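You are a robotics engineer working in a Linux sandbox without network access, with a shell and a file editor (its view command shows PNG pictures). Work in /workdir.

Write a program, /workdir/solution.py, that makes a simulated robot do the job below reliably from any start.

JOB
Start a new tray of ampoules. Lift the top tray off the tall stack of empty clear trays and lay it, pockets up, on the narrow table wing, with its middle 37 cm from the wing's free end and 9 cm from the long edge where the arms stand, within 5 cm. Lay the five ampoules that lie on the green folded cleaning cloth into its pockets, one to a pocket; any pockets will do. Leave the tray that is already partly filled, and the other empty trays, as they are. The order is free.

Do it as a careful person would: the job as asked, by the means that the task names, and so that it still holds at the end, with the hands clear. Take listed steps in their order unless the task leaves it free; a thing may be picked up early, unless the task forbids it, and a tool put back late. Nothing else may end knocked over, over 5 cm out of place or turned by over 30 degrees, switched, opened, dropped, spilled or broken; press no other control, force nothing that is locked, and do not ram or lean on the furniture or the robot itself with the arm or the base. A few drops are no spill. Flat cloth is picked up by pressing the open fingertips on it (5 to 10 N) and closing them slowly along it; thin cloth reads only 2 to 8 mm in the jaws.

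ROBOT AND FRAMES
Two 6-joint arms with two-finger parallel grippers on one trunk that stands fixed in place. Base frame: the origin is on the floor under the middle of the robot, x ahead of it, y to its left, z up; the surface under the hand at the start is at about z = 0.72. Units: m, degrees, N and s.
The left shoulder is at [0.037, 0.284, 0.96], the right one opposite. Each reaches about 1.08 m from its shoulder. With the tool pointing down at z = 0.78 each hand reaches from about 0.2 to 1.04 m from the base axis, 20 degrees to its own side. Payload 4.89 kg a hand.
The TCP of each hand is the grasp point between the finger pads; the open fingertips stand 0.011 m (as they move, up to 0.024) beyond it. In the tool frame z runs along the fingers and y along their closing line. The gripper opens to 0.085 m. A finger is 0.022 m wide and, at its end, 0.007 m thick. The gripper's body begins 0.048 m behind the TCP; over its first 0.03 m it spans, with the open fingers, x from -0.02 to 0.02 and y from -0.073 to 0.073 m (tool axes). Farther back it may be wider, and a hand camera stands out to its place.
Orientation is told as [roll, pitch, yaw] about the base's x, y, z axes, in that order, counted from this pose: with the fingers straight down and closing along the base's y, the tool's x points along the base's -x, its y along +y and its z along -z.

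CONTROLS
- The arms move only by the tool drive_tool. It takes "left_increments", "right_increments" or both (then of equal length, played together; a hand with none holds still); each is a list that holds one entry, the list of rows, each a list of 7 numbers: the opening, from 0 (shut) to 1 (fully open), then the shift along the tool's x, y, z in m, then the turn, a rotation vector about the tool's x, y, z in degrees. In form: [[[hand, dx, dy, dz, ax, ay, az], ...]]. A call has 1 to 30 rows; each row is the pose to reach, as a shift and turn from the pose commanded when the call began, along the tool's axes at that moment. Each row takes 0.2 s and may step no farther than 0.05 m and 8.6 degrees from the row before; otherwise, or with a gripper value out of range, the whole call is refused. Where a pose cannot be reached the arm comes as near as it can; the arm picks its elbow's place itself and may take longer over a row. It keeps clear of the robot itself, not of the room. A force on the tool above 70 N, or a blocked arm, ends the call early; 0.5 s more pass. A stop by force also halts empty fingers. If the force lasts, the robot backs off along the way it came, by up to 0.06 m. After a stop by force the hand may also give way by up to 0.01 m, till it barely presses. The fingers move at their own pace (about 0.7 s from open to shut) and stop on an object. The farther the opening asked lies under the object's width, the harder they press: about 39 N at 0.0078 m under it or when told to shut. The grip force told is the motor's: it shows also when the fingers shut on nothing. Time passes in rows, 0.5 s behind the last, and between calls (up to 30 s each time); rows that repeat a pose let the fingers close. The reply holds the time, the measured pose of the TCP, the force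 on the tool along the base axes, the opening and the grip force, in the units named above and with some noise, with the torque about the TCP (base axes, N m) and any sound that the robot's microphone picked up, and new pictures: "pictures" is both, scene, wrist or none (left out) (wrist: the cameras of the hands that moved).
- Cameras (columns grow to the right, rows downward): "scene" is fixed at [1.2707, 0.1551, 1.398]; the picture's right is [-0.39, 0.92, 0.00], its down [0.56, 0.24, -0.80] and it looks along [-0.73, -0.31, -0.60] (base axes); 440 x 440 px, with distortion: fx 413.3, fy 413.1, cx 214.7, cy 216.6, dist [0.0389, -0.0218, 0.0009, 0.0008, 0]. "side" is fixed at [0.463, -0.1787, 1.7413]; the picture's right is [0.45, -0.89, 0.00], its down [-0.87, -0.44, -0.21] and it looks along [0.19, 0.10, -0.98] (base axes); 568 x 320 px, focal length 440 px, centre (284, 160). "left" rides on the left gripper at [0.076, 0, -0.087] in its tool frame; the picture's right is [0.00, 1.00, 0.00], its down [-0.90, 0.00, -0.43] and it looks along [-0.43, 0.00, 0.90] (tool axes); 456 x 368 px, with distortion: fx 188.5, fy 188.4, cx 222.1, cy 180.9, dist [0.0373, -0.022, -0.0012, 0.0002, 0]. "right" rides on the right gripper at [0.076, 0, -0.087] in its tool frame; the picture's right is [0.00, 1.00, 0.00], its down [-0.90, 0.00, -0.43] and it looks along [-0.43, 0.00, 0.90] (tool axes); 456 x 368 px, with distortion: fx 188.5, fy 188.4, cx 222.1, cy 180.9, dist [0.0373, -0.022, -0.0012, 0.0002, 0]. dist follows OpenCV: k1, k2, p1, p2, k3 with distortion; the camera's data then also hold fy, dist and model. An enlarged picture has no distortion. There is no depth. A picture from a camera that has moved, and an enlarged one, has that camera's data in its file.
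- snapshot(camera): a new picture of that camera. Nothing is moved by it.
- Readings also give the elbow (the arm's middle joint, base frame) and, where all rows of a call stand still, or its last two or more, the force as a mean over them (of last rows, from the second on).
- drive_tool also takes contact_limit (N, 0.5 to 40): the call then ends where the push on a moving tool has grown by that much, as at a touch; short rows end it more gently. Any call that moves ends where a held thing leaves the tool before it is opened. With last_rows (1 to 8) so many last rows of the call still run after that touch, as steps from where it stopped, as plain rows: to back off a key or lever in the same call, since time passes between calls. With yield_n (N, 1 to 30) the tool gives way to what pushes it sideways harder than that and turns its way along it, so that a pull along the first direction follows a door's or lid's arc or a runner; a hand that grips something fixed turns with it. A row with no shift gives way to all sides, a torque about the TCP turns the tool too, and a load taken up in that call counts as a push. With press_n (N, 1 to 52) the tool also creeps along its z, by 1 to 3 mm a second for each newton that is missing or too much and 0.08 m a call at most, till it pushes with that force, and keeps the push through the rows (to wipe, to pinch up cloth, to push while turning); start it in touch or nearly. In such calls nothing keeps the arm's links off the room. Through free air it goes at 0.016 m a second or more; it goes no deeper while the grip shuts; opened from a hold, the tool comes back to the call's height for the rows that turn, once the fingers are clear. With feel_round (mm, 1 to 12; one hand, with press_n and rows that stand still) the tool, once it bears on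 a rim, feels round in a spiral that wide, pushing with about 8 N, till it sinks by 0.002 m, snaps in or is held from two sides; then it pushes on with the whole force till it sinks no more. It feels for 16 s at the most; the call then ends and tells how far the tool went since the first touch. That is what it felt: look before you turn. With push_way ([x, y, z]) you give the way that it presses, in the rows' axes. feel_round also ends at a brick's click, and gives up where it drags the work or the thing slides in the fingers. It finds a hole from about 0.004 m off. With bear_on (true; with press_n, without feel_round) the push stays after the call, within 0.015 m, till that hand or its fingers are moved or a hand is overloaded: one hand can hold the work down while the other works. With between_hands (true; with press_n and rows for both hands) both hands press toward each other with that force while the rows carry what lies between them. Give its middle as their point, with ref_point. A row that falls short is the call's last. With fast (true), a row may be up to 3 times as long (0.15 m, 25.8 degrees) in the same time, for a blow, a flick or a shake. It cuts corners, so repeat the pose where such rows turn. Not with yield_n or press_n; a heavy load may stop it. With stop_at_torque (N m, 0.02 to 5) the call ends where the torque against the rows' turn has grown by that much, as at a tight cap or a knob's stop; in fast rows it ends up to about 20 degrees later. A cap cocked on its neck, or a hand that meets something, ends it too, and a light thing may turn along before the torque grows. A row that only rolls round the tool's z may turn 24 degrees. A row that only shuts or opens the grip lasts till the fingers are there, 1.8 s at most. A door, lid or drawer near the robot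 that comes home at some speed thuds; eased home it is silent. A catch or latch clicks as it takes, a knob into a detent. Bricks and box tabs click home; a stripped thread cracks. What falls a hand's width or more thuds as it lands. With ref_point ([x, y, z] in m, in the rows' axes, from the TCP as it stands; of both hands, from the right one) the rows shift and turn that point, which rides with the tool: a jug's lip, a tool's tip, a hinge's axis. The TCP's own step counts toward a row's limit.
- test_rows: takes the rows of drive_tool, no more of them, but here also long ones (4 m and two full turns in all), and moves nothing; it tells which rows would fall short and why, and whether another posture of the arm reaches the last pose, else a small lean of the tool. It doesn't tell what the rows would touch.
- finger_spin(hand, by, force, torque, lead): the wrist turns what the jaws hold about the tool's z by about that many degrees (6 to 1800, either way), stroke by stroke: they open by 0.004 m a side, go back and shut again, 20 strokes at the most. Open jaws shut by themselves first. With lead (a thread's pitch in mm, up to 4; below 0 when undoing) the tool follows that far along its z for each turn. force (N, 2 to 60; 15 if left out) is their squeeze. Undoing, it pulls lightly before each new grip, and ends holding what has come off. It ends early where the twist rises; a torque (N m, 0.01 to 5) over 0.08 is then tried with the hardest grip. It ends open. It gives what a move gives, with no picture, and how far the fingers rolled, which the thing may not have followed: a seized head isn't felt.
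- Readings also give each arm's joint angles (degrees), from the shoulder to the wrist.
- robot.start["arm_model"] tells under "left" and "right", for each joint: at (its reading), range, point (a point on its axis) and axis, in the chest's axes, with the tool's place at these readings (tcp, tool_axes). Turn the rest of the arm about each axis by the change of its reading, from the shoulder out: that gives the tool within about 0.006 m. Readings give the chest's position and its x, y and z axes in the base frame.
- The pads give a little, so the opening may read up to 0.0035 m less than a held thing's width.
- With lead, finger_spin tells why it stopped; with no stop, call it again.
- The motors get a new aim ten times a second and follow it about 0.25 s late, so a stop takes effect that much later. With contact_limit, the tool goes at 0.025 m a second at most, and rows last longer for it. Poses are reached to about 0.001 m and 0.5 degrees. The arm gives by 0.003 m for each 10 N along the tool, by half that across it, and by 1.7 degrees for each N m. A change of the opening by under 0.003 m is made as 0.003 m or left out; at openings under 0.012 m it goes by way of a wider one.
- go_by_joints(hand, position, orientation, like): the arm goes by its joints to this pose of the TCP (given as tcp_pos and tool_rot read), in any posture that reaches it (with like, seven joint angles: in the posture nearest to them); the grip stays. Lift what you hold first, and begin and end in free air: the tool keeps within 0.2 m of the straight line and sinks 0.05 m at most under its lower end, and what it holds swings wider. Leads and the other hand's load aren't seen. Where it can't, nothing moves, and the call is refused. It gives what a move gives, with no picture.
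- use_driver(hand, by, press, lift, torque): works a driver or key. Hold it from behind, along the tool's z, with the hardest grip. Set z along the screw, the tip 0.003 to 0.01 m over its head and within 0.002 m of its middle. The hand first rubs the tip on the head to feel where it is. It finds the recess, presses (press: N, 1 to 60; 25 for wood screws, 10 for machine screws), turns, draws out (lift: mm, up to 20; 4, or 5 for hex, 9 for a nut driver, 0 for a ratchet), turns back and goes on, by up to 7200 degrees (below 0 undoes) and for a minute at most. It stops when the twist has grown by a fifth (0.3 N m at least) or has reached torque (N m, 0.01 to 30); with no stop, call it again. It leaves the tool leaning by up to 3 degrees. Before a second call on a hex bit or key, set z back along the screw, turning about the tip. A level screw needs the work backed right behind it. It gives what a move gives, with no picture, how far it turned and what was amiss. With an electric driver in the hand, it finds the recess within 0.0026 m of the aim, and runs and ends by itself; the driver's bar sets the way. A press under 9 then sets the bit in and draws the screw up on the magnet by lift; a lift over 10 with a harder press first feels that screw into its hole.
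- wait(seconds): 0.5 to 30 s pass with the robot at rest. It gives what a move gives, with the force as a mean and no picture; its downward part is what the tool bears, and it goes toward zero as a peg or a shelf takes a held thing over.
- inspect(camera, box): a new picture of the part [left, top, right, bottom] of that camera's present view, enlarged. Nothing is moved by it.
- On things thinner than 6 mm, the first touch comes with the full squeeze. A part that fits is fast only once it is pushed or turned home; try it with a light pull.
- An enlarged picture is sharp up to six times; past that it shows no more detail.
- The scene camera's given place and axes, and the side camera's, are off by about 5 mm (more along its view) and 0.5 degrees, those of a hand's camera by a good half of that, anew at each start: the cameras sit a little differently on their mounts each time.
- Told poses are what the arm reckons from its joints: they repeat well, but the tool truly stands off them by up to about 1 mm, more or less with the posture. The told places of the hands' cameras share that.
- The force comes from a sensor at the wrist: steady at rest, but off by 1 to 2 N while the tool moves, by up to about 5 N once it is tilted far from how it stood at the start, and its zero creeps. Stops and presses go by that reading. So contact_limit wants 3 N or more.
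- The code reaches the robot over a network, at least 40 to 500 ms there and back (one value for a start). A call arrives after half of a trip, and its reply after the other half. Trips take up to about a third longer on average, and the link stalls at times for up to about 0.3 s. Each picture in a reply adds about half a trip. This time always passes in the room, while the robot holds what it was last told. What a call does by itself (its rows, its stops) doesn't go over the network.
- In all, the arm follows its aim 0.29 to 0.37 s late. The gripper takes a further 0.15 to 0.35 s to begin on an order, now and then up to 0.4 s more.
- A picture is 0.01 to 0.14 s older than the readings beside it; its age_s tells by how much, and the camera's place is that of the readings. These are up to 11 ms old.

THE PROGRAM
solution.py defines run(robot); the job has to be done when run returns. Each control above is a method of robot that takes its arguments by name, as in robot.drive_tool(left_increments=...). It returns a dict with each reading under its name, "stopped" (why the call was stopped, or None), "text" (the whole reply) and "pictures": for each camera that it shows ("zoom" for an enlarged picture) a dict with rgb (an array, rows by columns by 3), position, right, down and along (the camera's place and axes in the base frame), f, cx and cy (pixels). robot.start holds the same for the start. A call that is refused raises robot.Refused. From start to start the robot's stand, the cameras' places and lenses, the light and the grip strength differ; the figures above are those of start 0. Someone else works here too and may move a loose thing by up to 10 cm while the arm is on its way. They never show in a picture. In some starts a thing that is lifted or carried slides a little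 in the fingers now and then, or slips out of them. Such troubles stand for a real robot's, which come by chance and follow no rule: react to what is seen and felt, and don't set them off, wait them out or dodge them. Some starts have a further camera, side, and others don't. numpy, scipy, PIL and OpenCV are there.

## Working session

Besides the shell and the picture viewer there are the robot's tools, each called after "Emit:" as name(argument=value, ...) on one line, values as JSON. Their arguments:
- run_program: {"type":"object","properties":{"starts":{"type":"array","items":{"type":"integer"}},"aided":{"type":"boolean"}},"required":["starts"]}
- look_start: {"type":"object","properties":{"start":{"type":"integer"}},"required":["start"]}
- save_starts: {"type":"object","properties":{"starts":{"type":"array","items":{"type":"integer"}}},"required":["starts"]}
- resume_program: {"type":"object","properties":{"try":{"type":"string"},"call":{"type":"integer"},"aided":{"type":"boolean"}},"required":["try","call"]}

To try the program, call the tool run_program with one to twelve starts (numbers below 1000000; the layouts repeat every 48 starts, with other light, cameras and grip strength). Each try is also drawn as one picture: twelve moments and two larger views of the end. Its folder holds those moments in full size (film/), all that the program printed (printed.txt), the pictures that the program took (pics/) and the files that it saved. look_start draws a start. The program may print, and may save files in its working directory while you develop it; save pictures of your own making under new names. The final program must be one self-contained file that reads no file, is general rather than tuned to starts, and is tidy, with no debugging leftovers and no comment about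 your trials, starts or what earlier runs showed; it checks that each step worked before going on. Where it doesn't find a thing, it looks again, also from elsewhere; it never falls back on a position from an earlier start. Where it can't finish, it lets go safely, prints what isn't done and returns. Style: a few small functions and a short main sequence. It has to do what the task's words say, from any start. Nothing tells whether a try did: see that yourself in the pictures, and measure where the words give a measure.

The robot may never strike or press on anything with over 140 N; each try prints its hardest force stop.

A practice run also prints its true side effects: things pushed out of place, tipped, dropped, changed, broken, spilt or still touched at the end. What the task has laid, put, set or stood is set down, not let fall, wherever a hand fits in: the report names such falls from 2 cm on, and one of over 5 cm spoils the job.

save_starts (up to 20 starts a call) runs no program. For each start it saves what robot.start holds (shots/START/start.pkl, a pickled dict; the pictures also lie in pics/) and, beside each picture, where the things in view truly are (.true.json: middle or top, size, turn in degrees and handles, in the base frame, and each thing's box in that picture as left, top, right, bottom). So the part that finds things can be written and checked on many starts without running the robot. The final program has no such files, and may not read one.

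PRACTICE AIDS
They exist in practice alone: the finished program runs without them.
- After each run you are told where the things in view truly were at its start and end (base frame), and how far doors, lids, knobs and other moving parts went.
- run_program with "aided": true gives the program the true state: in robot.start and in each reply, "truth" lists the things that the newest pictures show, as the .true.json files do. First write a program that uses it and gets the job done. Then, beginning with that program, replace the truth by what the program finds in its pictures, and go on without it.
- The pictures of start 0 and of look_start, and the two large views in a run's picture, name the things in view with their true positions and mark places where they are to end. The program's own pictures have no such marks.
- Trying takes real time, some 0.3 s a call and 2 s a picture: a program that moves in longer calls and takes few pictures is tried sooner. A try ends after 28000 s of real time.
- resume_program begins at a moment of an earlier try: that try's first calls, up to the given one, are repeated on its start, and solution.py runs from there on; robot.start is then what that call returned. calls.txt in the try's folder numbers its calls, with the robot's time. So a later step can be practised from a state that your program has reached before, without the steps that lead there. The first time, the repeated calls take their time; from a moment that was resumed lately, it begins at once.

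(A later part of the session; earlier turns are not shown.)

```bash
cat /tmp/bash_jobs.1000/a186f484b3c8/stdout; cat /tmp/bash_jobs.1000/a186f484b3c8/rc; cat /tmp/bash_jobs.1000/a186f484b3c8/stderr | tail; cd /workdir; wc dev/sol.py
```

```text
     61 True
2
  732  4208 33733 dev/sol.pycat: /tmp/bash_jobs.1000/a186f484b3c8/rc: No such file or directory
```

```bash
cd /workdir; sed -n 1,420p dev/sol.py
```

```text
"""Lay the top tray of the tall stack on the table wing and fill it with the five ampoules from the cloth.

Lengths are in mm and angles in degrees. A tray's frame sits in the middle of its rim, with x along the
pockets towards their neck ends. An ampoule's frame sits in its middle, with x towards its tip.
"""
from collections import namedtuple

import cv2
import numpy as np
from scipy.ndimage import gaussian_filter1d
from scipy.spatial.transform import Rotation
from scipy.stats import siegelslopes

TABLE = 720
FROM_FREE_END, FROM_LONG_EDGE = 370, 90
AMPOULES = 5
TRAY_WIDTH, TRAY_LENGTH, TRAY_HEIGHT = 59.2, 141.2, 7
POCKETS = np.arange(-58.5, 59, 13)
LABEL, SEAT = -12, 0.8
RIM = 8
FINGER = 24.2
CLEAR = TABLE + 85
YELLOW, RED, LIGHT, WOOD = np.eye(4, dtype=np.float32)
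AMBER = RED + YELLOW / 2


class Unfinished(Exception):
    """The job cannot go on."""


Site = namedtuple("Site", "wing goal lane cloth others")


# ---------------------------------------------------------------- geometry

def turn(x=0.0, y=0.0, z=0.0):
    return Rotation.from_rotvec([x, y, z], degrees=True).as_matrix()


class Pose(namedtuple("Pose", "pos R")):
    def __matmul__(self, other):
        return Pose(self.place(other.pos), self.R @ other.R)

    def place(self, points):
        return self.pos + np.asarray(points, float) @ self.R.T

    def local(self, points):
        return (points - self.pos) @ self.R

    def inverse(self):
        return Pose(-self.pos @ self.R, self.R.T)

    def shifted(self, x=0.0, y=0.0, z=0.0):
        return Pose(self.place([x, y, z]), self.R)

    def turned(self, x=0.0, y=0.0, z=0.0):
        return Pose(self.pos, self.R @ turn(x, y, z))

    def at_height(self, z):
        return Pose(np.array([*self.pos[:2], z]), self.R)

    def levelled(self):
        return level(self.pos, np.degrees(np.arctan2(self.R[1, 0], self.R[0, 0])))

    def apart(self, other):
        return np.linalg.norm((self.pos - other.pos)[:2])


def level(pos, yaw=0.0):
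    return Pose(np.array(pos, float), turn(z=yaw))


# ---------------------------------------------------------------- pictures

class View:
    """An undistorted picture as yellowness, redness and lightness, with its camera's pose."""

    def __init__(self, picture, camera):
        rgb = cv2.GaussianBlur(picture["rgb"].astype(np.float32), (0, 0), 0.7)
        r, g, b = np.log(rgb + 10).transpose(2, 0, 1)
        yellow = (r + g) / 2 - b
        wood = 0.4 * np.tanh((yellow - np.percentile(yellow, 75)) / 0.4)
        self.tones = np.dstack([yellow, r - g, (rgb.mean(2) + 1) / 128, wood]).astype(np.float32)
        self.camera, self.f, self.centre = camera, picture["f"], np.array([picture["cx"], picture["cy"]])

    def project(self, points):
        p = self.camera.local(points)
        return self.centre + self.f * p[..., :2] / np.maximum(p[..., 2:], 1)

    def sample(self, pixels):
        pixels = pixels.astype(np.float32)
        return cv2.remap(self.tones, pixels[..., 0], pixels[..., 1], cv2.INTER_LINEAR,
                         borderMode=cv2.BORDER_REPLICATE)

    def plan(self, pose, xs, ys):
        """The tones on a grid in the pose's x-y plane."""
        return self.sample(self.project(pose.place(np.stack(np.broadcast_arrays(xs[:, None], ys, 0), -1))))


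def match_edges(view, pose, outline, reach):
    """Points on the outline, and for each the picture's nearest edge, its normal and its weight."""
    points, ways, tones = [], [], []
    for a, b, tone in outline(pose.local(view.camera.pos)):
        way = np.subtract(b, a)
        n = max(2, int(np.linalg.norm(way) / 2))
        points += [a + way * (i + 0.5) / n for i in range(n)]
        ways += [way / np.linalg.norm(way)] * n
        tones += [tone] * n
    pixels = view.project(pose.place(points))
    along = view.project(pose.place(np.add(points, ways))) - pixels
    along /= np.linalg.norm(along, axis=1, keepdims=True)
    across = along[:, ::-1] * [1, -1]
    scale = view.f / np.linalg.norm(view.camera.pos - pose.pos)
    steps = np.arange(-reach * scale - 2, reach * scale + 2, 0.25)
    strips = pixels[:, None] + steps[:, None] * across[:, None]
    profiles = np.mean([view.sample(strips + k * along[:, None]) for k in (-1.5, 0, 1.5)], 0)
    slopes = 4 * gaussian_filter1d(np.einsum("nsc,nc->ns", profiles, tones), 4, order=1)
    best = np.argmax(slopes * np.exp(-0.5 * (steps / (reach * scale)) ** 2), 1)
    weights = np.clip(slopes[np.arange(len(best)), best] / 0.03, 0, 1)
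    return np.array(points), pixels + steps[best, None] * across, across / scale, weights


def fit(views, outline, guess, slack, reach):
    """The pose near the guess that lays the outline on the pictures' edges, and the share that agrees."""
    def pose(x):
        return guess.shifted(*x[:3]).turned(*x[3:])

    def misses(x):
        return np.concatenate([((view.project(pose(x).place(points)) - pixels) * across).sum(1)
                               for view, (points, pixels, across, _) in zip(views, edges)])

    x, stiffness = np.zeros(6), (0.5 / np.array(slack)) ** 2
    for reach in [*np.geomspace(reach, 1, 5), 1]:
        edges = [match_edges(view, pose(x), outline, reach) for view in views]
        weights = np.concatenate([found[3] for found in edges])
        for _ in range(3):
            miss = misses(x)
            slope = np.array([(misses(x + step) - miss) / 0.01 for step in np.eye(6) * 0.01])
            pull = slope * weights / (1 + (miss / (0.3 * reach)) ** 2)
            x = x - np.linalg.solve(pull @ slope.T + np.diag(stiffness), pull @ miss + stiffness * x)
    return pose(x), np.mean(weights * (np.abs(misses(x)) < 0.5))


def best_fit(views, outline, guesses, slack, reach):
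    return max((fit(views, outline, guess, slack, reach) for guess in guesses), key=lambda found: found[1])


def search(views, rate, frames, radius, size, step, least):
    """Poses in the frames' planes, within the radius, that the rating likes in all views; the best first."""
    span, hits = np.arange(-radius - size, radius + size, step), []
    near = np.hypot(span[:, None], span) < radius
    for frame in frames:
        score = np.mean([rate(view.plan(frame, span, span), step) for view in views], 0)
        for i, j in np.argwhere(near & (score > least) & (score == cv2.dilate(score, np.ones((7, 7))))):
            hits.append((score[i, j], frame.shifted(span[i], span[j])))
    kept = []
    for _, pose in sorted(hits, key=lambda hit: -hit[0]):
        if all(pose.apart(other) > 6 * step for other in kept):
            kept.append(pose)
    return kept


def patch(plan, step, x, y, length, width):
    """For each cell of a plan, the mean over the rectangle that lies at (x, y) from it."""
    mean = cv2.blur(plan, (int(width / step) | 1, int(length / step) | 1))
    return np.roll(mean, (-round(x / step), -round(y / step)), (0, 1))


# ---------------------------------------------------------------- what things look like
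# An outline lists edges (start, end, tone) as seen from the eye; the tone rises to the edge's left.

def finger_outline(eye):
    edges = [((-9.6, 49.5, -10.4), (-9.6, 43.6, -10.4)), ((-7, 42.6, -10.7), (6, 42.6, -10.7)),
             ((10.5, 42.6, -5.7), (10.5, 42.6, 5.3))]
    mirror = np.array([1, -1, 1])
    return [edge for a, b in edges for edge in ((b, a, LIGHT), (mirror * a, mirror * b, LIGHT))]


def tray_outline(eye):
    corners = np.array([(1, 1, 0), (1, -1, 0), (-1, -1, 0), (-1, 1, 0), (1, 1, 0)]) * [TRAY_WIDTH, TRAY_LENGTH, 0] / 2
    return [(a, b, YELLOW) for a, b in zip(corners, corners[1:])]


def stack_outline(eye):
    """Only those edges of a tray that hide the trays under it."""
    return [(a, b, WOOD) for a, b, _ in tray_outline(eye)
            if ((a + b) / 2 - eye) @ (a + b) / np.linalg.norm(a + b) > 0.2 * eye[2]]


def ampoule_outline(eye):
    def at(x, radius, angle):
        angle = np.arctan2(eye[1], eye[2]) + np.radians(angle)
        return np.array([x, radius * np.sin(angle), radius * np.cos(angle)])

    edges = [(at(24.7, 1, 90), at(24.7, 1, -90), -AMBER)]
    for angle in (-50, -25, 0, 25):
        edges += [(at(-21.2, 5.5, angle), at(-21.2, 5.5, angle + 25), YELLOW),
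                  (at(-2.7, 5.5, angle + 25), at(-2.7, 5.5, angle), YELLOW)]
    for a, b in (((-24, 5.2), (-22, 5.2)), ((8, 3.3), (13, 2.6)), ((13, 2.6), (22, 2.3))):
        edges += [(at(*a, 90), at(*b, 90), -AMBER), (at(*b, -90), at(*a, -90), -AMBER)]
    return edges


def rate_tray(plan, step):
    """Clear plastic takes yellow out of what lies under it, on all four sides of a rectangle."""
    dx, dy = (np.clip((np.roll(plan @ WOOD, -1, k) - np.roll(plan @ WOOD, 1, k)) / 0.15, -1, 1) for k in (0, 1))
    sides = [sign * side for sign in (1, -1)
             for side in (patch(dx, step, sign * TRAY_WIDTH / 2, 0, 0, TRAY_LENGTH),
                          patch(dy, step, 0, sign * TRAY_LENGTH / 2, TRAY_WIDTH, 0))]
    return (np.mean(sides, 0) + np.min(sides, 0)) / 2


def rate_overhang(plan, step):
    """Where one tray juts out from a stack it looks grey, between the stack's blue and the wood's yellow."""
    lone = np.interp(plan @ WOOD, [-0.38, -0.32, -0.18, -0.1], [0, 1, 1, -3])
    return patch(lone, step, 0, 0, TRAY_WIDTH, TRAY_LENGTH)


def rate_label(plan, step):
    """A white label between an amber foot and shoulder, with a thin amber neck beyond."""
    def darker(a, b):
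        return 1 - (a @ LIGHT) / (b @ LIGHT)

    def stands_out(a, b):
        return np.maximum((a - b) @ RED, darker(a, b))

    label, foot, behind, shoulder, neck, left, right = (patch(plan, step, *box) for box in (
        (0, 0, 14, 7), (-12, 0, 3, 7), (-19, 0, 3, 7), (12, 0, 3, 7), (26, 0, 12, 4), (26, 7, 12, 3), (26, -7, 12, 3)))
    return np.min([(foot - label) @ YELLOW, (shoulder - label) @ YELLOW, (neck - label) @ YELLOW,
                   darker(foot, label), 3 * darker(shoulder, label), stands_out(foot, behind),
                   2 * stands_out(neck, left), 2 * stands_out(neck, right), 0.5 - np.abs(label @ RED)], 0)


def spot_ampoules(views, middle, radius, heights):
    frames = [level([*middle.pos[:2], TABLE + z], yaw) for z in heights for yaw in range(-180, 180, 10)]
    return [label.shifted(-LABEL) for label in search(views, rate_label, frames, radius, 35, 1.5, 0.17)]


def spot_trays(views, middle, radius, heights, leans=(0,), least=0.45):
    frames = [level([*middle.pos[:2], TABLE + z], yaw).turned(y=lean)
              for z in heights for yaw in range(-90, 90, 4) for lean in leans]
    return search(views, rate_tray, frames, radius, 80, 2, least)


def guess_ampoules(views, middle, radius):
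    """Both ways round that an ampoule may lie at each label in view."""
    spots = spot_ampoules(views, middle, radius, range(6, 36, 4))
    return [guess for spot in spots for guess in (spot.shifted(z=-3), spot.shifted(2 * LABEL, z=-3).turned(z=180))]


def measure_ampoules(views, guesses):
    fits = [fit(views, ampoule_outline, guess, [5, 5, 10, 0.1, 10, 10], 3) for guess in guesses]
    found = []
    for pose, agreement in sorted(fits, key=lambda one: -one[1]):
        if agreement > 0.65 and all(pose.shifted(LABEL).apart(other.shifted(LABEL)) > 8 for other in found):
            found.append(pose)
    return found


def measure_tray(views, middle, others):
    """The tray in view that is none of the others, be it lying or leaning; None if there is none."""
    def is_new(tray, agreement):
        if min(bareness([view], tray, 25, 66) for view in views) > 0.1:
            return False
        if others and tray.pos[2] > TABLE + 35:
            return agreement > 0.8 and tray.R[2, 2] > 0.98 and 3.5 < tray.pos[2] - others[0].pos[2] < 12
        return all(tray.apart(other) > 40 for other in others)

    best, best_agreement = None, 0.6
    for leans in ((0,), (-55, -40, -25, 25, 40, 55)):
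        for spot in spot_trays(views, middle, 80, range(7, 80, 7), leans, 0.22)[:8]:
            outline = stack_outline if spot.pos[2] > TABLE + 25 and leans == (0,) else tray_outline
            tray, agreement = best_fit(views, outline, [spot.shifted(z=z) for z in (0, 6, 12)], [10] * 6, 8)
            if agreement > best_agreement and is_new(tray, agreement):
                best, best_agreement = tray, agreement
        if best_agreement > 0.72:
            break
    return best


def bareness(views, middle, half_x, half_y):
    """The share of a rectangle that shows bare wood in any of the views."""
    xs, ys = np.linspace(-half_x, half_x, 15), np.linspace(-half_y, half_y, 30)
    return np.mean(np.any([np.abs(view.plan(middle, xs, ys) @ WOOD - 0.05) < 0.25 for view in views], 0))


def necks_ahead(views, tray):
    """Whether the band without pocket walls, where the ampoules' necks begin, lies on the tray's +x side."""
    def ripple(side):
        band = np.mean([view.plan(tray, side * np.arange(3.0, 9), np.arange(-62, 62, 0.5)) for view in views], (0, 1))
        return np.median(np.abs(gaussian_filter1d(band @ YELLOW, 2, order=1)))

    return ripple(1) < ripple(-1)


def largest_patch(mask):
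    mask = cv2.morphologyEx(mask.astype(np.uint8), cv2.MORPH_OPEN, np.ones((3, 3)))
    _, labels, stats, _ = cv2.connectedComponentsWithStats(mask)
    return labels == 1 + np.argmax(np.append(stats[1:, cv2.CC_STAT_AREA], 0))


def wing_corner(view):
    """Where the near long edge meets the free end, x across the wing; None if that is not in view."""
    xs, ys = np.arange(200.0, 1200, 4), np.arange(-600.0, 700, 4)
    yellow, red, light, _ = view.plan(level([0, 0, TABLE]), xs, ys).transpose(2, 0, 1)
    wood = yellow * light >= np.percentile(yellow * light, 92)
    top = largest_patch((yellow > np.median(yellow[wood]) / 2.5) & (light > np.median(light[wood]) / 2)
                        & (np.abs(red - np.median(red[wood])) < 0.13))
    rows, columns = top.sum(1) > 40, top.sum(0) > 25
    if not rows.any() or not columns.any():
        return None
    near, end = xs[top.argmax(0)][columns], np.median(ys[-1 - top[:, ::-1].argmax(1)][rows])
    slope, offset = siegelslopes(near, ys[columns])
    corner = level([offset + slope * end, end, TABLE], -np.degrees(np.arctan(slope)))
    straight = np.median(np.abs(near - offset - slope * ys[columns])) < 4
    in_view = np.abs(view.project(corner.pos) / view.centre - 1).max() < 0.9
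    return corner.shifted(-RIM, RIM) if straight and in_view else None


def patch_pose(view, wing, choose, height):
    """The middle of the largest patch on the wing that choose picks, with y along the patch's length."""
    xs, ys = np.arange(10.0, 400, 3), np.arange(-650.0, -10, 3)
    frame = wing.at_height(TABLE + height)
    cells = np.argwhere(largest_patch(choose(cv2.blur(view.plan(frame, xs, ys), (5, 5)))))
    if len(cells) < 200:
        return None
    middle, spread = cells.mean(0), np.cov(cells.T)
    yaw = -np.degrees(np.arctan2(2 * spread[0, 1], spread[1, 1] - spread[0, 0])) / 2
    return frame.shifted(xs[0] + 3 * middle[0], ys[0] + 3 * middle[1]).turned(z=yaw)


def bluest(plan):
    return plan @ YELLOW < (plan @ YELLOW).min() + 0.25


def green(plan):
    return plan @ RED < -0.35


# ---------------------------------------------------------------- the hands

class Hand:
    """One arm. Its pose has z pointing up the fingers, y along their closing line and the camera at -x."""

    def __init__(self, robot, side):
        self.robot, self.side, self.opening, self.other = robot, side, 85, None
        self.home = level([450, 450 if side == "left" else -450, 1080])
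        self.read(robot.start)
        self.aim = self.pose
        self.mount = self.told_mount = self.pose.inverse() @ told_camera(robot.start["pictures"][side])

    def read(self, reply):
        R = Rotation.from_euler("xyz", reply[self.side + "_tool_rot"], degrees=True).as_matrix()
        self.pose = Pose(1000 * np.array(reply[self.side + "_tcp_pos"]), R)
        self.width = 1000 * reply[self.side + "_width"]

    def move(self, *poses, opening=None, step=40, rest=1, **options):
        """Go through the poses in straight lines; returns why the arm was stopped, or None."""
        self.opening = self.opening if opening is None else opening
        path = [self.aim]
        for pose in poses:
            path += steps_between(path[-1], pose, step)
        path = path[1:] + [path[-1]] * rest
        for first in range(0, len(path), 30):
            part = path[first:first + 30]
            rows = [[self.opening / 85, *as_row(self.aim.inverse() @ pose)] for pose in part]
            reply = self.robot.drive_tool(**{self.side + "_increments": [rows]}, **options)
            self.read(reply)
            error = part[-1].inverse() @ self.pose
            arrived = np.linalg.norm(error.pos) < 2 and Rotation.from_matrix(error.R).magnitude() < 0.02
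            self.aim = part[-1] if arrived and not reply["stopped"] else self.pose
            if reply["stopped"]:
                return reply["stopped"]
        return None

    def travel(self, pose, opening=None):
        """Go there with an empty hand, passing above all that is on the wing."""
        if pose is not self.home:
            self.other.park()
        self.move(*(p.at_height(max(p.pos[2], CLEAR)) for p in (self.aim, pose)), pose, opening=opening)

    def park(self):
        if self.aim.apart(self.home) > 20:
            self.travel(self.home)

    def lower(self, pose):
        """Creep to the pose, and ease off where something is touched on the way."""
        near = pose.shifted(z=8)
        touched = self.aim.pos[2] > near.pos[2] + 4 and self.move(near, step=5, rest=0, contact_limit=3.5)
        if touched or self.move(pose, step=2, rest=0, contact_limit=3.5):
            self.move(self.aim.shifted(z=0.8))

    def reach(self, pose, opening):
        """Come down to the pose from above; whether the hand got there."""
        self.travel(pose.shifted(z=8).at_height(max(CLEAR, pose.pos[2] + 20)), opening=opening)
        self.lower(pose)
        return self.pose.pos[2] < pose.pos[2] + 2.5

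    def push(self, start, end):
        """Push with shut fingers from the start to the end."""
        if self.reach(start, opening=0):
            self.move(end.at_height(self.aim.pos[2]), step=3, contact_limit=5)
        self.move(self.aim.shifted(z=25), step=12)

    def holds(self):
        return self.width > self.opening + 2.5

    def carry(self, *poses):
        """Whether what the fingers hold has come through the poses with them; if not, they are empty."""
        if self.holds() and self.move(*poses, step=30):
            self.read(self.robot.wait(seconds=1))
            self.set_down()
        return self.holds()

    def set_down(self):
        if self.holds():
            self.lower(self.aim.at_height(TABLE + 20))
            self.move(opening=min(85, self.width + 10), rest=2)

    def picture(self, target, half_x, half_y):
```

```bash
cd /workdir; sed -n 420,740p dev/sol.py
```

```text
    def picture(self, target, half_x, half_y):
        """An enlarged view of a rectangle round the target, from where the hand is."""
        whole = self.robot.start["pictures"][self.side]
        corners = (self.pose @ self.mount).local(target.place([(i * half_x, j * half_y, 0) for i in (-1, 1) for j in (-1, 1)]))
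        pixels = [whole["cx"], whole["cy"]] + whole["f"] * corners[:, :2] / np.maximum(corners[:, 2:], 1)
        size = np.array(whole["rgb"].shape[1::-1])
        box = [*np.clip(pixels.min(0), 0, size - 40), *np.clip(pixels.max(0), 40, size)]
        picture = self.robot.inspect(camera=self.side, box=[int(v) for v in box])["pictures"]["zoom"]
        return View(picture, told_camera(picture) @ self.told_mount.inverse() @ self.mount)

    def look(self, target, eye, half_x, half_y, yaw=0):
        """The same, from an eye point in the target's frame and with the fingers out of the way."""
        hand = target.turned(z=yaw)
        self.travel(Pose(target.place(eye) - hand.R @ self.mount.pos, hand.R), opening=85)
        return self.picture(target, half_x, half_y)

    def calibrate(self, bare):
        """Find how the camera really sits, from its own open fingertips seen against bare wood."""
        for y in (0, 60, -60):
            self.travel(bare.shifted(-50, y, 90), opening=85)
            view = self.picture(self.pose.shifted(z=-5), 28, 64)
            fingers, agreement = fit([view], finger_outline, self.pose, [4, 4, 4, 0.4, 0.4, 0.4], 14)
            if agreement > 0.85:
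                self.mount = fingers.inverse() @ view.camera
                return
        raise Unfinished(f"the {self.side} camera does not show its fingers clearly")


def told_camera(picture):
    return Pose(1000 * np.array(picture["position"]), np.array([picture[k] for k in ("right", "down", "along")]).T)


def steps_between(a, b, step):
    """Poses from a to b; turning by way of roll, pitch and yaw never winds the wrist past its rear."""
    start, end = (Rotation.from_matrix(p.R).as_euler("xyz", degrees=True) for p in (a, b))
    n = int(np.ceil(max(np.linalg.norm(b.pos - a.pos) / step, np.abs(end - start).sum() / min(8, step / 3)) - 0.01))
    return [Pose(a.pos + t * (b.pos - a.pos), Rotation.from_euler("xyz", start + t * (end - start), degrees=True).as_matrix())
            for t in np.linspace(0, 1, n + 1)[1:]]


def as_row(change):
    to_tool = np.array([-1, 1, -1])
    return [*(to_tool * change.pos / 1000).tolist(), *(to_tool * Rotation.from_matrix(change.R).as_rotvec(degrees=True)).tolist()]


# ---------------------------------------------------------------- finding things

def find_wing(hand):
    for x, y in ((620, 150), (520, 250), (700, 50), (480, 100)):
        corner = wing_corner(hand.look(level([x, y, TABLE]), (-76, 0, 490), 900, 900))
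        if corner is not None:
            return corner
    raise Unfinished("the wing's free end was not found")


def overviews(hand, wing):
    """Views of the whole wing, each from another place."""
    for x, y in ((-50, -20), (-90, 60), (-70, -100)):
        yield hand.look(wing.shifted(200, -320), (x, y, 420), 210, 330)


def within(tray, point, margin):
    return np.all(np.abs(tray.local(point)[:2]) < np.array([TRAY_WIDTH, TRAY_LENGTH]) / 2 + margin)


def look_at_tray(hand, spot, others):
    """The tray at or near the spot that is none of the others, and the views of it."""
    spot = spot.levelled()
    spot = spot.turned(z=180) if spot.R[0, 0] < 0 else spot
    views = [hand.look(spot, (x, 26, 172), 80, 110, yaw=-90) for x in (-55, 30)]
    return measure_tray(views, spot, others), views


def barest_lane(view, goal, stack):
    """A place in line with the goal from which a tray can cross to the stack over bare wood."""
    across, along, _ = goal.local(stack.pos)

    def merit(y):
        return bareness([view], goal.shifted(across / 2 - 40, y), across / 2, TRAY_LENGTH / 2) - abs(y - along) / 3000

    return goal.shifted(y=max(range(-100, 101, 5), key=merit))


def survey(hand, wing, goal):
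    """The site, the top tray of the tall stack and the views of that."""
    for view in overviews(hand, wing):
        stack, cloth = patch_pose(view, wing, bluest, 40), patch_pose(view, wing, green, 20)
        if stack is None or cloth is None:
            continue
        top, views = look_at_tray(hand, stack.shifted(z=15), [])
        if top is not None and top.pos[2] > TABLE + 25:
            flat = spot_trays([view], wing.shifted(200, -320), 320, [9])
            others = [top.shifted(z=-TRAY_HEIGHT), *(tray.shifted(z=2) for tray in flat if tray.apart(top) > 40)]
            return Site(wing, goal, barest_lane(view, goal, top), cloth, others), top, views
    raise Unfinished("the tall stack and the green cloth were not found")


def likely_places(hand, site, spot):
    yield spot
    for view in overviews(hand, site.wing):
        places = spot_trays([view], site.wing.shifted(200, -320), 320, [9, 25], least=0.35)
        yield from (place for place in sorted(places, key=spot.apart) if min(map(place.apart, site.others)) > 30)


def find_tray(hand, site, spot):
    """The new tray and the views of it, sought at the spot, then all over the wing, then askew on its stack."""
    for place in likely_places(hand, site, spot):
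        tray, views = look_at_tray(hand, place, site.others)
        if tray is not None:
            return tray, views
    top = site.others[0].shifted(z=TRAY_HEIGHT - 1)
    if spot.apart(top) < 150:
        views = [hand.look(top.levelled(), (x, 50, 260), 100, 140, yaw=-90) for x in (-25, 5)]
        found = search(views, rate_overhang, [top.turned(z=yaw) for yaw in range(-30, 31, 2)], 60, 80, 1, 0.05)
        if found:
            return found[0], views
    raise Unfinished("the new tray was not found again")


def look_closely(hand, spot, half_x, half_y):
    return [hand.look(spot, eye, half_x, half_y) for eye in ((-10, 20, 150), (-70, -20, 150))]


def find_ampoule(hand, site, tray):
    """The loose ampoule nearest to the tray, sought on the cloth first and then all over the wing."""
    def loose(ampoule):
        x, y, _ = site.wing.local(ampoule.pos)
        return 0 < x < 400 and -620 < y < 0 and not any(within(one, ampoule.pos, 0) for one in [tray, *site.others])

    for place in [site.cloth, *(site.wing.shifted(x, y) for x in (110, 280) for y in (-130, -310, -490))]:
        place = level(place.pos).at_height(TABLE + 20)
        view = hand.look(place, (-45, 0, 250), 130, 140)
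        spots = spot_ampoules([view], place, 170, [10, 28])
        for spot in sorted(filter(loose, spots), key=tray.apart):
            spot = level(spot.pos).at_height(TABLE + 20)
            views = look_closely(hand, spot, 45, 45)
            found = list(filter(loose, measure_ampoules(views, guess_ampoules(views, spot, 40))))
            if found:
                return min(found, key=spot.apart)
    raise Unfinished("no more loose ampoules were found")


def look_into_tray(hand, tray):
    """The tray as it lies now and the ampoules on it; None for the tray if it is no longer there."""
    views = look_closely(hand, tray.levelled(), 50, 90)
    tray, agreement = fit(views, tray_outline, tray, [10, 10, 1, 0.1, 0.1, 10], 8)
    if agreement < 0.75:
        return None, []
    guesses = [guess for guess in guess_ampoules(views, tray, 85) if within(tray, guess.pos, 15)]
    ampoules = measure_ampoules(views, guesses + [tray.shifted(SEAT, y) for y in POCKETS])
    return tray, [ampoule for ampoule in ampoules if within(tray, ampoule.pos, 3)]


# ---------------------------------------------------------------- the tray

def tray_grip(site, tray, views):
    """The hand's pose on the tray's rim, as near its middle as there is room for both fingers; else None."""
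    def has_room(y):
        return abs(tray.R[2, 0]) < 0.35 and min(bareness(views, tray.shifted(x, y), 11, 18) for x in (-46, 46)) > 0.9

    for y in sorted(range(-45, 46, 5), key=abs):
        if tray.pos[2] > site.others[0].pos[2] or has_room(y):
            return level([0, y, 14], -90 if tray.R[0, 0] > 0 else 90)
    return None


def move_tray(hand, site, tray, grip):
    """Take the tray by its rim and lay it on the goal; returns where it is likely to be now."""
    if hand.reach(tray @ grip, opening=70):
        hand.move(opening=54, rest=2)
    high = max(one.pos[2] for one in [tray, *site.others] if one.apart(tray) < 130) + 12
    route = [site.goal.shifted(z=23), site.goal.shifted(z=16)]
    if tray.apart(site.goal) > 120:
        route[:0] = site.lane.shifted(0.65 * site.lane.local(tray.pos)[0]).at_height(high), site.lane.shifted(z=40)
    if hand.carry(tray.at_height(high) @ grip) and hand.carry(*(pose @ grip for pose in route)):
        hand.lower(site.goal.shifted(z=TRAY_HEIGHT - 3) @ grip)
    spot = hand.pose @ grip.inverse()
    hand.move(opening=70, rest=2)
    hand.move(hand.aim.shifted(z=25), step=12)
    return spot.at_height(TABLE + 20)


def push_clear(hand, site, tray):
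    """Push a tray that leans or is hemmed in along its length, towards the lane; returns where it went."""
    line = tray.levelled().shifted(-12 * tray.R[2, 0]).at_height(TABLE + FINGER + 3)
    line = line.turned(z=180) if line.R[0, 0] < 0 else line
    way = -np.copysign(1, site.lane.local(tray.pos)[1])
    hand.push(line.shifted(y=-way * (TRAY_LENGTH / 2 + 20)), line.shifted(y=-way * 25))
    return line.shifted(y=way * 50).at_height(TABLE + 20)


def lies_at(tray, goal, margin):
    flat = tray.R[2, 2] > 0.997 and tray.pos[2] < TABLE + 11
    return flat and tray.apart(goal) < margin and tray.R[:, 0] @ goal.R[:, 0] > 0.7


def lay_tray(hand, site, tray, views):
    """Bring the tray to the goal, as often as it takes; returns it and the views of it lying there."""
    for _ in range(10):
        grip = tray_grip(site, tray, views)
        spot = push_clear(hand, site, tray) if grip is None else move_tray(hand, site, tray, grip)
        tray, views = find_tray(hand, site, spot)
        if lies_at(tray, site.goal, 15):
            return tray, views
    raise Unfinished("the new tray does not lie at its place")


def start_tray(hand, site, tray, views):
    """Lay the top tray at the goal with its pockets' neck ends pointing away from the arms."""
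    for _ in range(3):
        tray, views = lay_tray(hand, site, tray, views)
        if necks_ahead(views, tray):
            return tray
        tray = tray.turned(z=180)
    raise Unfinished("it is unclear which way the new tray's pockets point")


# ---------------------------------------------------------------- the ampoules

def in_pocket(tray, ampoule):
    x, y, z = tray.local(ampoule.pos)
    along, slant, _ = ampoule.R[:, 0] @ tray.R
    return abs(x) < 20 and np.abs(POCKETS - y).min() < 3 and z < 4.5 and along > 0 and abs(slant) < 0.12


def is_seated(tray, ampoule):
    x, _, z = tray.local(ampoule.pos)
    return in_pocket(tray, ampoule) and abs(x - SEAT) + z < 2.25 and abs(ampoule.R[2, 0]) < 0.085


def free_pocket(tray, ampoules):
    """The first pocket with room for the fingers on both sides, or else the roomiest."""
    taken = [tray.local(ampoule.pos)[1] for ampoule in ampoules]
    return max(POCKETS, key=lambda y: min([22, *np.abs(np.subtract(taken, y))]))


def take_ampoule(hand, site, ampoule, tray):
    """Grip its body so that its foot will hang lower; if a finger lands on something, only make room."""
    grip = ampoule.shifted(-7).levelled().turned(y=10).shifted(z=FINGER - 3)
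    if within(tray, ampoule.pos, 3):
        grip = grip.at_height(max(grip.pos[2], tray.pos[2] + FINGER + 1.5))
    if hand.reach(grip, opening=23):
        hand.move(opening=4, rest=2)
        if hand.width > 12.5:
            hand.move(opening=23, rest=2)
        return
    obstacle = min([tray, site.cloth, *site.others], key=grip.apart)
    towards = 20 * np.sign(grip.local(obstacle.pos)[1])
    draw_cloth_away, roll_off_tray = hand.aim.shifted(y=towards, z=-1.5), hand.aim.shifted(y=-towards)
    hand.move(draw_cloth_away if obstacle is site.cloth else roll_off_tray, step=4)


def move_ampoule(hand, site, ampoule, tray, pocket):
    """Dip the ampoule's foot into the pocket, draw it back against the pocket's end and let it lie down."""
    def over(tray, x):
        return tray.levelled().shifted(SEAT + x - held.pos[0], pocket - held.pos[1], FINGER + 2.2)

    take_ampoule(hand, site, ampoule, tray)
    held, high = hand.pose.inverse() @ ampoule, TABLE + 62
    if hand.carry(hand.aim.at_height(high)) and hand.carry(over(tray, 4).at_height(high)):
        tray, agreement = fit([hand.picture(tray, 45, 85)], tray_outline, tray, [10, 10, 1, 0.1, 0.1, 10], 8)
        if agreement < 0.65:
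            hand.carry((ampoule @ held.inverse()).at_height(high))
            hand.set_down()
        elif hand.carry(over(tray, 4).at_height(high), over(tray, 4).shifted(z=10)):
            hand.lower(over(tray, 4))
            hand.move(over(tray, -3).at_height(hand.aim.pos[2]), step=2)
    hand.move(opening=max(hand.opening, 16), rest=2)
    hand.move(hand.aim.shifted(z=15), step=12)


def nudge(hand, ampoule, tray):
    """Push an ampoule that rests on an end of its pocket along with shut fingers, till it drops in."""
    x, y, _ = tray.local(ampoule.pos)
    side = np.sign(x - SEAT)
    hand.push(*(tray.levelled().shifted(at, y, FINGER + 2.2).turned(z=-90) for at in (x + 36 * side, SEAT + 30 * side)))


def fill_tray(left, right, site, tray):
    for _ in range(4 * AMPOULES):
        seen, ampoules = look_into_tray(left, tray)
        if seen is None or not lies_at(seen, site.goal, 36):
            tray, views = find_tray(right, site, tray)
            if not lies_at(tray, site.goal, 25):
                tray, _ = lay_tray(right, site, tray, views)
            continue
        tray, askew = seen, [ampoule for ampoule in ampoules if not is_seated(seen, ampoule)]
        if len(ampoules) >= AMPOULES and not askew:
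            return
        ampoule = askew[0] if askew else find_ampoule(left, site, tray)
        if in_pocket(tray, ampoule):
            nudge(left, ampoule, tray)
        else:
            move_ampoule(left, site, ampoule, tray, free_pocket(tray, [a for a in ampoules if a is not ampoule]))
    raise Unfinished("not all five ampoules lie in pockets")


def run(robot):
    left, right = Hand(robot, "left"), Hand(robot, "right")
    left.other, right.other = right, left
    try:
        wing = find_wing(left)
        goal = wing.shifted(FROM_LONG_EDGE, -FROM_FREE_END)
        left.calibrate(goal)
        right.calibrate(goal)
        site, top, views = survey(right, wing, goal)
        fill_tray(left, right, site, start_tray(right, site, top, views))
        print("Done: the new tray lies at its place with five ampoules in its pockets.")
    except (Unfinished, robot.Refused) as why:
        print("Not done:", why)
    for hand in (left, right):
        hand.set_down()
        hand.park()
```

```bash
cd /workdir; ps aux | head -30; cat dev/t25.py; cat dev/hook.py; cat dev/drop_amp.py; cat dev/drop_tray.py; cat mk.sh; cat dev/lv.py
```

```text
USER       PID %CPU %MEM    VSZ   RSS TTY      STAT START   TIME COMMAND
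root         1  0.2  0.3  65708 13524 ?        S<Ll 16:43   1:08 /process_api --firecracker-init --addr 0.0.0.0:2024 --max-ws-buffer-size 32768 --block-local-connections --log-vsock-port 5002 --control-vsock-port 5001 --listen-vsock-port 2024 --tcp-readiness-only --auth-required
root         2  0.0  0.0      0     0 ?        S    16:43   0:00 [kthreadd]
root         3  0.0  0.0      0     0 ?        S    16:43   0:00 [pool_workqueue_release]
root         4  0.0  0.0      0     0 ?        I<   16:43   0:00 [kworker/R-rcu_gp]
root         5  0.0  0.0      0     0 ?        I<   16:43   0:00 [kworker/R-sync_wq]
root         6  0.0  0.0      0     0 ?        I<   16:43   0:00 [kworker/R-kvfree_rcu_reclaim]
root         7  0.0  0.0      0     0 ?        I<   16:43   0:00 [kworker/R-slub_flushwq]
root         8  0.0  0.0      0     0 ?        I<   16:43   0:00 [kworker/R-netns]
root        10  0.0  0.0      0     0 ?        I<   16:43   0:00 [kworker/0:0H-kblockd]
root        13  0.0  0.0      0     0 ?        I<   16:43   0:00 [kworker/R-mm_percpu_wq]
root        14  0.0  0.0      0     0 ?        S    16:43   0:00 [ksoftirqd/0]
root        15  0.0  0.0      0     0 ?        I    16:43   0:01 [rcu_preempt]
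root        16  0.0  0.0      0     0 ?        S    16:43   0:00 [rcu_exp_par_gp_kthread_worker/0]
root        17  0.0  0.0      0     0 ?        S    16:43   0:00 [rcu_exp_gp_kthread_worker]
root        18  0.0  0.0      0     0 ?        S    16:43   0:00 [migration/0]
root        19  0.0  0.0      0     0 ?        I<   16:43   0:00 [kworker/R-vmap_drain]
root        20  0.0  0.0      0     0 ?        I<   16:43   0:00 [kworker/R-vmap_drain_helpers]
root        21  0.0  0.0      0     0 ?        S    16:43   0:00 [cpuhp/0]
root        22  0.0  0.0      0     0 ?        S    16:43   0:00 [cpuhp/1]
root        23  0.0  0.0      0     0 ?        S    16:43   0:00 [migration/1]
root        24  0.0  0.0      0     0 ?        S    16:43   0:00 [ksoftirqd/1]
root        26  0.0  0.0      0     0 ?        I<   16:43   0:00 [kworker/1:0H-events_highpri]
root        27  0.0  0.0      0     0 ?        S    16:43   0:00 [kdevtmpfs]
root        28  0.0  0.0      0     0 ?        I<   16:43   0:00 [kworker/R-inet_frag_wq]
root        29  0.0  0.0      0     0 ?        I    16:43   0:00 [rcu_tasks_kthread]
root        30  0.0  0.0      0     0 ?        I    16:43   0:00 [rcu_tasks_rude_kthread]
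root        31  0.0  0.0      0     0 ?        I    16:43   0:00 [rcu_tasks_trace_kthread]
root        32  0.0  0.0      0     0 ?        I<   16:43   0:00 [kworker/R-cgroup_pidlist_destroy]
root        33  0.0  0.0      0     0 ?        S    16:43   0:00 [kauditd]
"""replay every look_at_tray of the given runs against the truth"""
from lv import *
import re,glob
from multiprocessing import Pool
def cases(pattern):
    out=[]
    for d in sorted(glob.glob(f'/workdir/runs/{pattern}')):
        run=d.split('/')[-1]; L=open(d+'/log.txt').read().split('\n'); first=True
        for l in L:
            m=re.search(r'look_at_tray -> \[(.*), \[V(\d+), V(\d+)\]',l)
            if m: out.append((run,[int(m[2]),int(m[3])],first,m[1])); first=False
    return out
def one(c):
    run,vs,first,old=c; D=load(run); views=[V(D[n]) for n in vs]
    if not D[0][2]: return None
    o=np.array([x for v in D for x in (v[2] or []) if 'wing' in x['name']][0]['top'])*1000
    T=[t for n in vs for t in (D[n][2] or []) if t['name']=='empty ampoule tray' and 'centre' in t]
    a,b=views[0].camera.pos,views[1].camera.pos; ex=(b-a)/85; ey=np.cross([0,0,1],ex)
    mid=level(a+55*ex-26*ey-[0,0,172])
    others=[] if first else [level(o+[115,-49,47.7]),level(o+[-16,-118,11]),level(o+[50,-222,11])]
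    r=measure_tray(views,mid,others)
    c0=np.array(T[0]['centre'])*1000 if T else None
    err=None if r is None or c0 is None else r.pos-c0-[0,0,3.7]
    inview=c0 is not None and np.all(np.abs(np.array([ex,ey])@(c0-mid.pos))<[45,25]) and np.linalg.norm((c0-o)[:2]-[50,-222])>20 and not(np.linalg.norm((c0-o)[:2]-[115,-49])<8 and c0[2]<767)
    return run,vs,old,f(r),None if c0 is None else (np.round(c0-o).tolist(),T[0]['yaw']+90,T[0]['tilt']),err,inview
if __name__=='__main__':
    C=[c for p in sys.argv[1:] for c in cases(p)]
    with Pool(8) as P: R=[r for r in P.map(one,C,1) if r]
    E=np.array([r[5] for r in R if r[5] is not None and np.abs(r[5]).max()<3.5]); print(len(R),'looks; good',len(E),'err mean',E.mean(0).round(2),'sd',E.std(0).round(2))
    for r in R:
        if (r[5] is not None and np.abs(r[5]).max()>=3.5) or (r[3]=='None' and (r[6] or r[2]!='None')): print(*r[:5],'inview' if r[6] else '')


# ======== development logging ========
import pickle as _pk, functools as _ft, time as _tm
_LOG, _VIEWS, _ST = [], [], {}
def _f(v):
    if isinstance(v, Site) and _ST.get('site'): return 'site'
    if isinstance(v, Site): _ST['site'] = 1
    if isinstance(v, Pose):
        return '<%.1f %.1f %.1f|%.1f %.1f %.1f>' % (*v.pos, *Rotation.from_matrix(v.R).as_euler('xyz', degrees=True))
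    if isinstance(v, View): return 'V%d' % v.n
    if isinstance(v, Hand): return v.side
    if isinstance(v, (list, tuple)): return '[' + ', '.join(map(_f, v)) + ']'
    if isinstance(v, (float, np.floating)): return '%.2f' % v
    if isinstance(v, np.ndarray): return str(np.round(v, 1))
    if callable(v): return v.__name__
    return str(v)
def _say(s):
    _LOG.append('%6.1f #%d %s' % (_ST.get('t', 0), _ST.get('n', 0), s))
def _trace(name, args=False):
    fn = globals()[name]
    @_ft.wraps(fn)
    def w(*a, **k):
        if args: _say(name + ' ' + _f(a))
        r = fn(*a, **k); _say(name + ' -> ' + _f(r)); return r
    globals()[name] = w
for _n in ('find_wing', 'survey', 'look_at_tray', 'find_tray', 'find_ampoule', 'look_into_tray', 'best_fit', 'necks_ahead', 'tray_grip'): _trace(_n)
for _n in ('move_tray', 'move_ampoule', 'nudge', 'push_clear'): _trace(_n, True)
_vi = View.__init__
def _vinit(self, p, cam):
    _vi(self, p, cam); self.n = len(_VIEWS)
    _VIEWS.append((dict(rgb=cv2.imencode('.png', p['rgb'])[1], f=p['f'], cx=p['cx'], cy=p['cy']), tuple(cam), _ST.get('truth')))
    _say('V%d' % self.n)
View.__init__ = _vinit
class _Spy:
    def __init__(s, r): s.r, s.start, s.Refused = r, r.start, r.Refused
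    def __getattr__(s, name):
        def call(**k):
            out = getattr(s.r, name)(**k)
            _ST['n'] = _ST.get('n', 0) + 1; _ST['t'] = out.get('time_s', _ST.get('t', 0)); _ST['truth'] = out.get('truth')
            if name == 'drive_tool':
                side = 'left' if 'left_increments' in k else 'right'; rows = k[side + '_increments'][0]
                _say('  %s %d rows open %.0f -> %s %s w %.1f gf %s F %s %s %s' % (side[0], len(rows), rows[-1][0] * 85, np.round(np.array(out[side + '_tcp_pos']) * 1000, 1), out[side + '_tool_rot'], out[side + '_width'] * 1000,
                     out[side + '_gripper_force'], out[side + '_contact_force'], 'lim' if 'contact_limit' in k else '', ('STOP ' + str(out['stopped'])) if out['stopped'] else '') + ''.join(' SOUND ' + l for l in out['text'].split('\n') if 'sound' in l.lower() or 'short' in l.lower()))
            return out
        return call
_run = run
def run(robot):
    try:
        _run(_Spy(robot))
    finally:
        open('log.txt', 'w').write('\n'.join(_LOG) + '\n'); _pk.dump(_VIEWS, open('views.pkl', 'wb'))
        print('t', _ST.get('t'), 'trays', sum('move_tray [' in l for l in _LOG), 'amps', sum('move_ampoule [' in l for l in _LOG), 'nudges', sum('nudge [' in l for l in _LOG), 'slips', sum('held thing left' in l for l in _LOG))

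# ======== practice: let ampoules fall on the way or sit otherwise in the fingers ========
_DROP = {}
_call0 = _Spy.__getattr__
def _call1(s, name):
    inner = _call0(s, name)
    def call(**k):
        key = 'left_increments'
        if name == 'drive_tool' and _DROP.get('call') is not None and key in k and abs(k[key][0][0][0] * 85 - 4) < 0.1:
            _DROP['call'] -= 1
            if _DROP['call'] < 0:
                _DROP['call'] = None
                rows = [list(r) for r in k[key][0]]; at = int(_DROP['u'] * (len(rows) - 1))
                for r in rows[at:]: r[0] = 22 / 85
                inner(**{key: [rows[:at + 3]]})
                out = inner(**{key: [[[4 / 85, 0, 0, 0, 0, 0, 0]] * 2]})
                out['stopped'] = 'dropped'; _say('DROPPED at row %d of %d' % (at, len(rows)))
                return out
        return inner(**k)
    return call
_Spy.__getattr__ = _call1
_take = take_ampoule
def take_ampoule(hand, site, ampoule, tray):
    rng = _DROP.setdefault('rng', np.random.default_rng(int(hand.robot.start['pictures']['scene']['rgb'].sum())))
    u = rng.random(); _DROP['call'] = None
    if _DROP.get('n', 0) < 6 and u < 0.85:
        _DROP['n'] = _DROP.get('n', 0) + 1
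        if u < 0.7: _DROP.update(call=int(rng.choice([2, 2, 2, 2, 2, 2, 2, 3])), u=rng.uniform(0.25, 0.9))
        else:
            dx, pitch = rng.choice([-8, -5, 5, 8]), rng.choice([-8, 0, 8]); _say('SLIDE %d %d' % (dx, pitch))
            g = ampoule.shifted(dx - 7).levelled().turned(y=10 + pitch).shifted(z=FINGER - 3)
            _take(hand, site, ampoule.shifted(dx), tray); hand.pose = hand.pose.shifted(-dx); return
    _take(hand, site, ampoule, tray)

# ======== practice: let the tray fall on the way, to try the recovery ========
_DROP = {}
_call0 = _Spy.__getattr__
def _call1(s, name):
    inner = _call0(s, name)
    def call(**k):
        key = _DROP.get('side', 'right') + '_increments'
        if name == 'drive_tool' and _DROP.get('at') is not None and key in k and len(k[key][0]) > 8 and abs(k[key][0][0][0] * 85 - _DROP['shut']) < 0.1:
            rows, at = [list(r) for r in k[key][0]], _DROP.pop('at')
            at = min(at, len(rows) - 1)
            for r in rows[at:]: r[0] = (_DROP['shut'] + 18) / 85
            inner(**{key: [rows[:at + 3]]})
            out = inner(**{key: [[[_DROP['shut'] / 85, 0, 0, 0, 0, 0, 0]] * 2]})
            out['stopped'] = 'dropped'; _say('DROPPED at row %d' % at)
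            return out
        return inner(**k)
    return call
_Spy.__getattr__ = _call1
def _truth(name):
    return [(t['centre'], t['yaw'], t['tilt']) for t in (_ST.get('truth') or []) if t['name'] == name and 'centre' in t]
def _run(robot):
    rng = np.random.default_rng(int(robot.start['pictures']['scene']['rgb'].sum()))
    left, right = Hand(robot, "left"), Hand(robot, "right")
    left.other, right.other = right, left
    wing = find_wing(left); goal = wing.shifted(FROM_LONG_EDGE, -FROM_FREE_END)
    right.calibrate(goal)
    site, top, views = survey(right, wing, goal); tray = top
    try:
        for n in range(4):
            rng.random(3); at = int(rng.choice([0, 1, 1, 1, 1, 2])); _DROP.update(at=at, shut=54); n0 = sum('move_tray [' in l or 'push_clear [' in l for l in _LOG)
            print('drop', at, end=' ')
            tray, views = lay_tray(right, site, tray, views)
            print('ok in', sum('move_tray [' in l or 'push_clear [' in l for l in _LOG) - n0, end='; ')
            tray, views = find_tray(right, site, tray)
            back = site._replace(goal=top.shifted(z=-7), lane=site.lane.at_height(top.pos[2] - 20), others=site.others + [tray.at_height(top.pos[2])])
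            move_tray(right, back, tray, tray_grip(site, tray, views))
            tray, views = find_tray(right, site, top)
    except Unfinished as why:
        print('Not done:', why)
    right.park()
cat /workdir/dev/sol.py /workdir/dev/hook.py > /workdir/solution.py
"""helpers to look at logged views"""
import pickle, cv2, numpy as np, sys, importlib
sys.path.insert(0,'/workdir/dev')
import sol
from sol import *
from mont import mont
def load(run):
    return pickle.load(open(f'/workdir/runs/{run}/views.pkl','rb'))
def rgb(v): return cv2.imdecode(v[0]['rgb'],1)
def V(v):
    p=dict(v[0]); p['rgb']=rgb(v); return View(p,Pose(*v[1]))
def bgr(v): return rgb(v)[...,::-1].copy()
def f(v):
    if v is None: return 'None'
    return '<%.1f %.1f %.1f|%.1f %.1f %.1f>' % (*v.pos, *Rotation.from_matrix(v.R).as_euler('xyz', degrees=True))
def show(items,dst='/workdir/view/a.png',cols=3,k=1):
    ims=[bgr(load(r)[n]) for r,n in items]
    h=max(i.shape[0] for i in ims); w=max(i.shape[1] for i in ims)
    ims=[cv2.copyMakeBorder(i,0,h-i.shape[0],0,w-i.shape[1],0) for i in ims]
    mont(ims,dst,cols,k,[f'{r} V{n}' for r,n in items])
```

```bash
ps aux | grep -v '\[' | head -30; free -m; uptime
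```

```text
USER       PID %CPU %MEM    VSZ   RSS TTY      STAT START   TIME COMMAND
root         1  0.2  0.3  65708 13536 ?        S<Ll 16:43   1:08 /process_api --firecracker-init --addr 0.0.0.0:2024 --max-ws-buffer-size 32768 --block-local-connections --log-vsock-port 5002 --control-vsock-port 5001 --listen-vsock-port 2024 --tcp-readiness-only --auth-required
agent      444  0.0  0.1   5896  4908 ?        Ss   16:43   0:00 bash /dev/fd/3
agent     5503  0.0  0.0   5896  3116 ?        S    23:12   0:00 bash /dev/fd/3
agent     5504  0.0  0.0   5772  2716 ?        S    23:12   0:00 bash /dev/fd/3
agent     5611  0.0  0.0   5896  3116 ?        S    23:23   0:00 bash /dev/fd/3
agent     5612  0.0  0.0   5636  2628 ?        S    23:23   0:00 bash /dev/fd/3
agent     5614  0.0  0.1   7112  4232 ?        R    23:23   0:00 ps aux
agent     5616  0.0  0.0   7696  3184 ?        S    23:23   0:00 head -30
               total        used        free      shared  buff/cache   available
Mem:            3987         694        3000          13         522        3292
Swap:              0           0           0
 23:23:18 up  6:40,  0 users,  load average: 8.02, 7.07, 4.08
```

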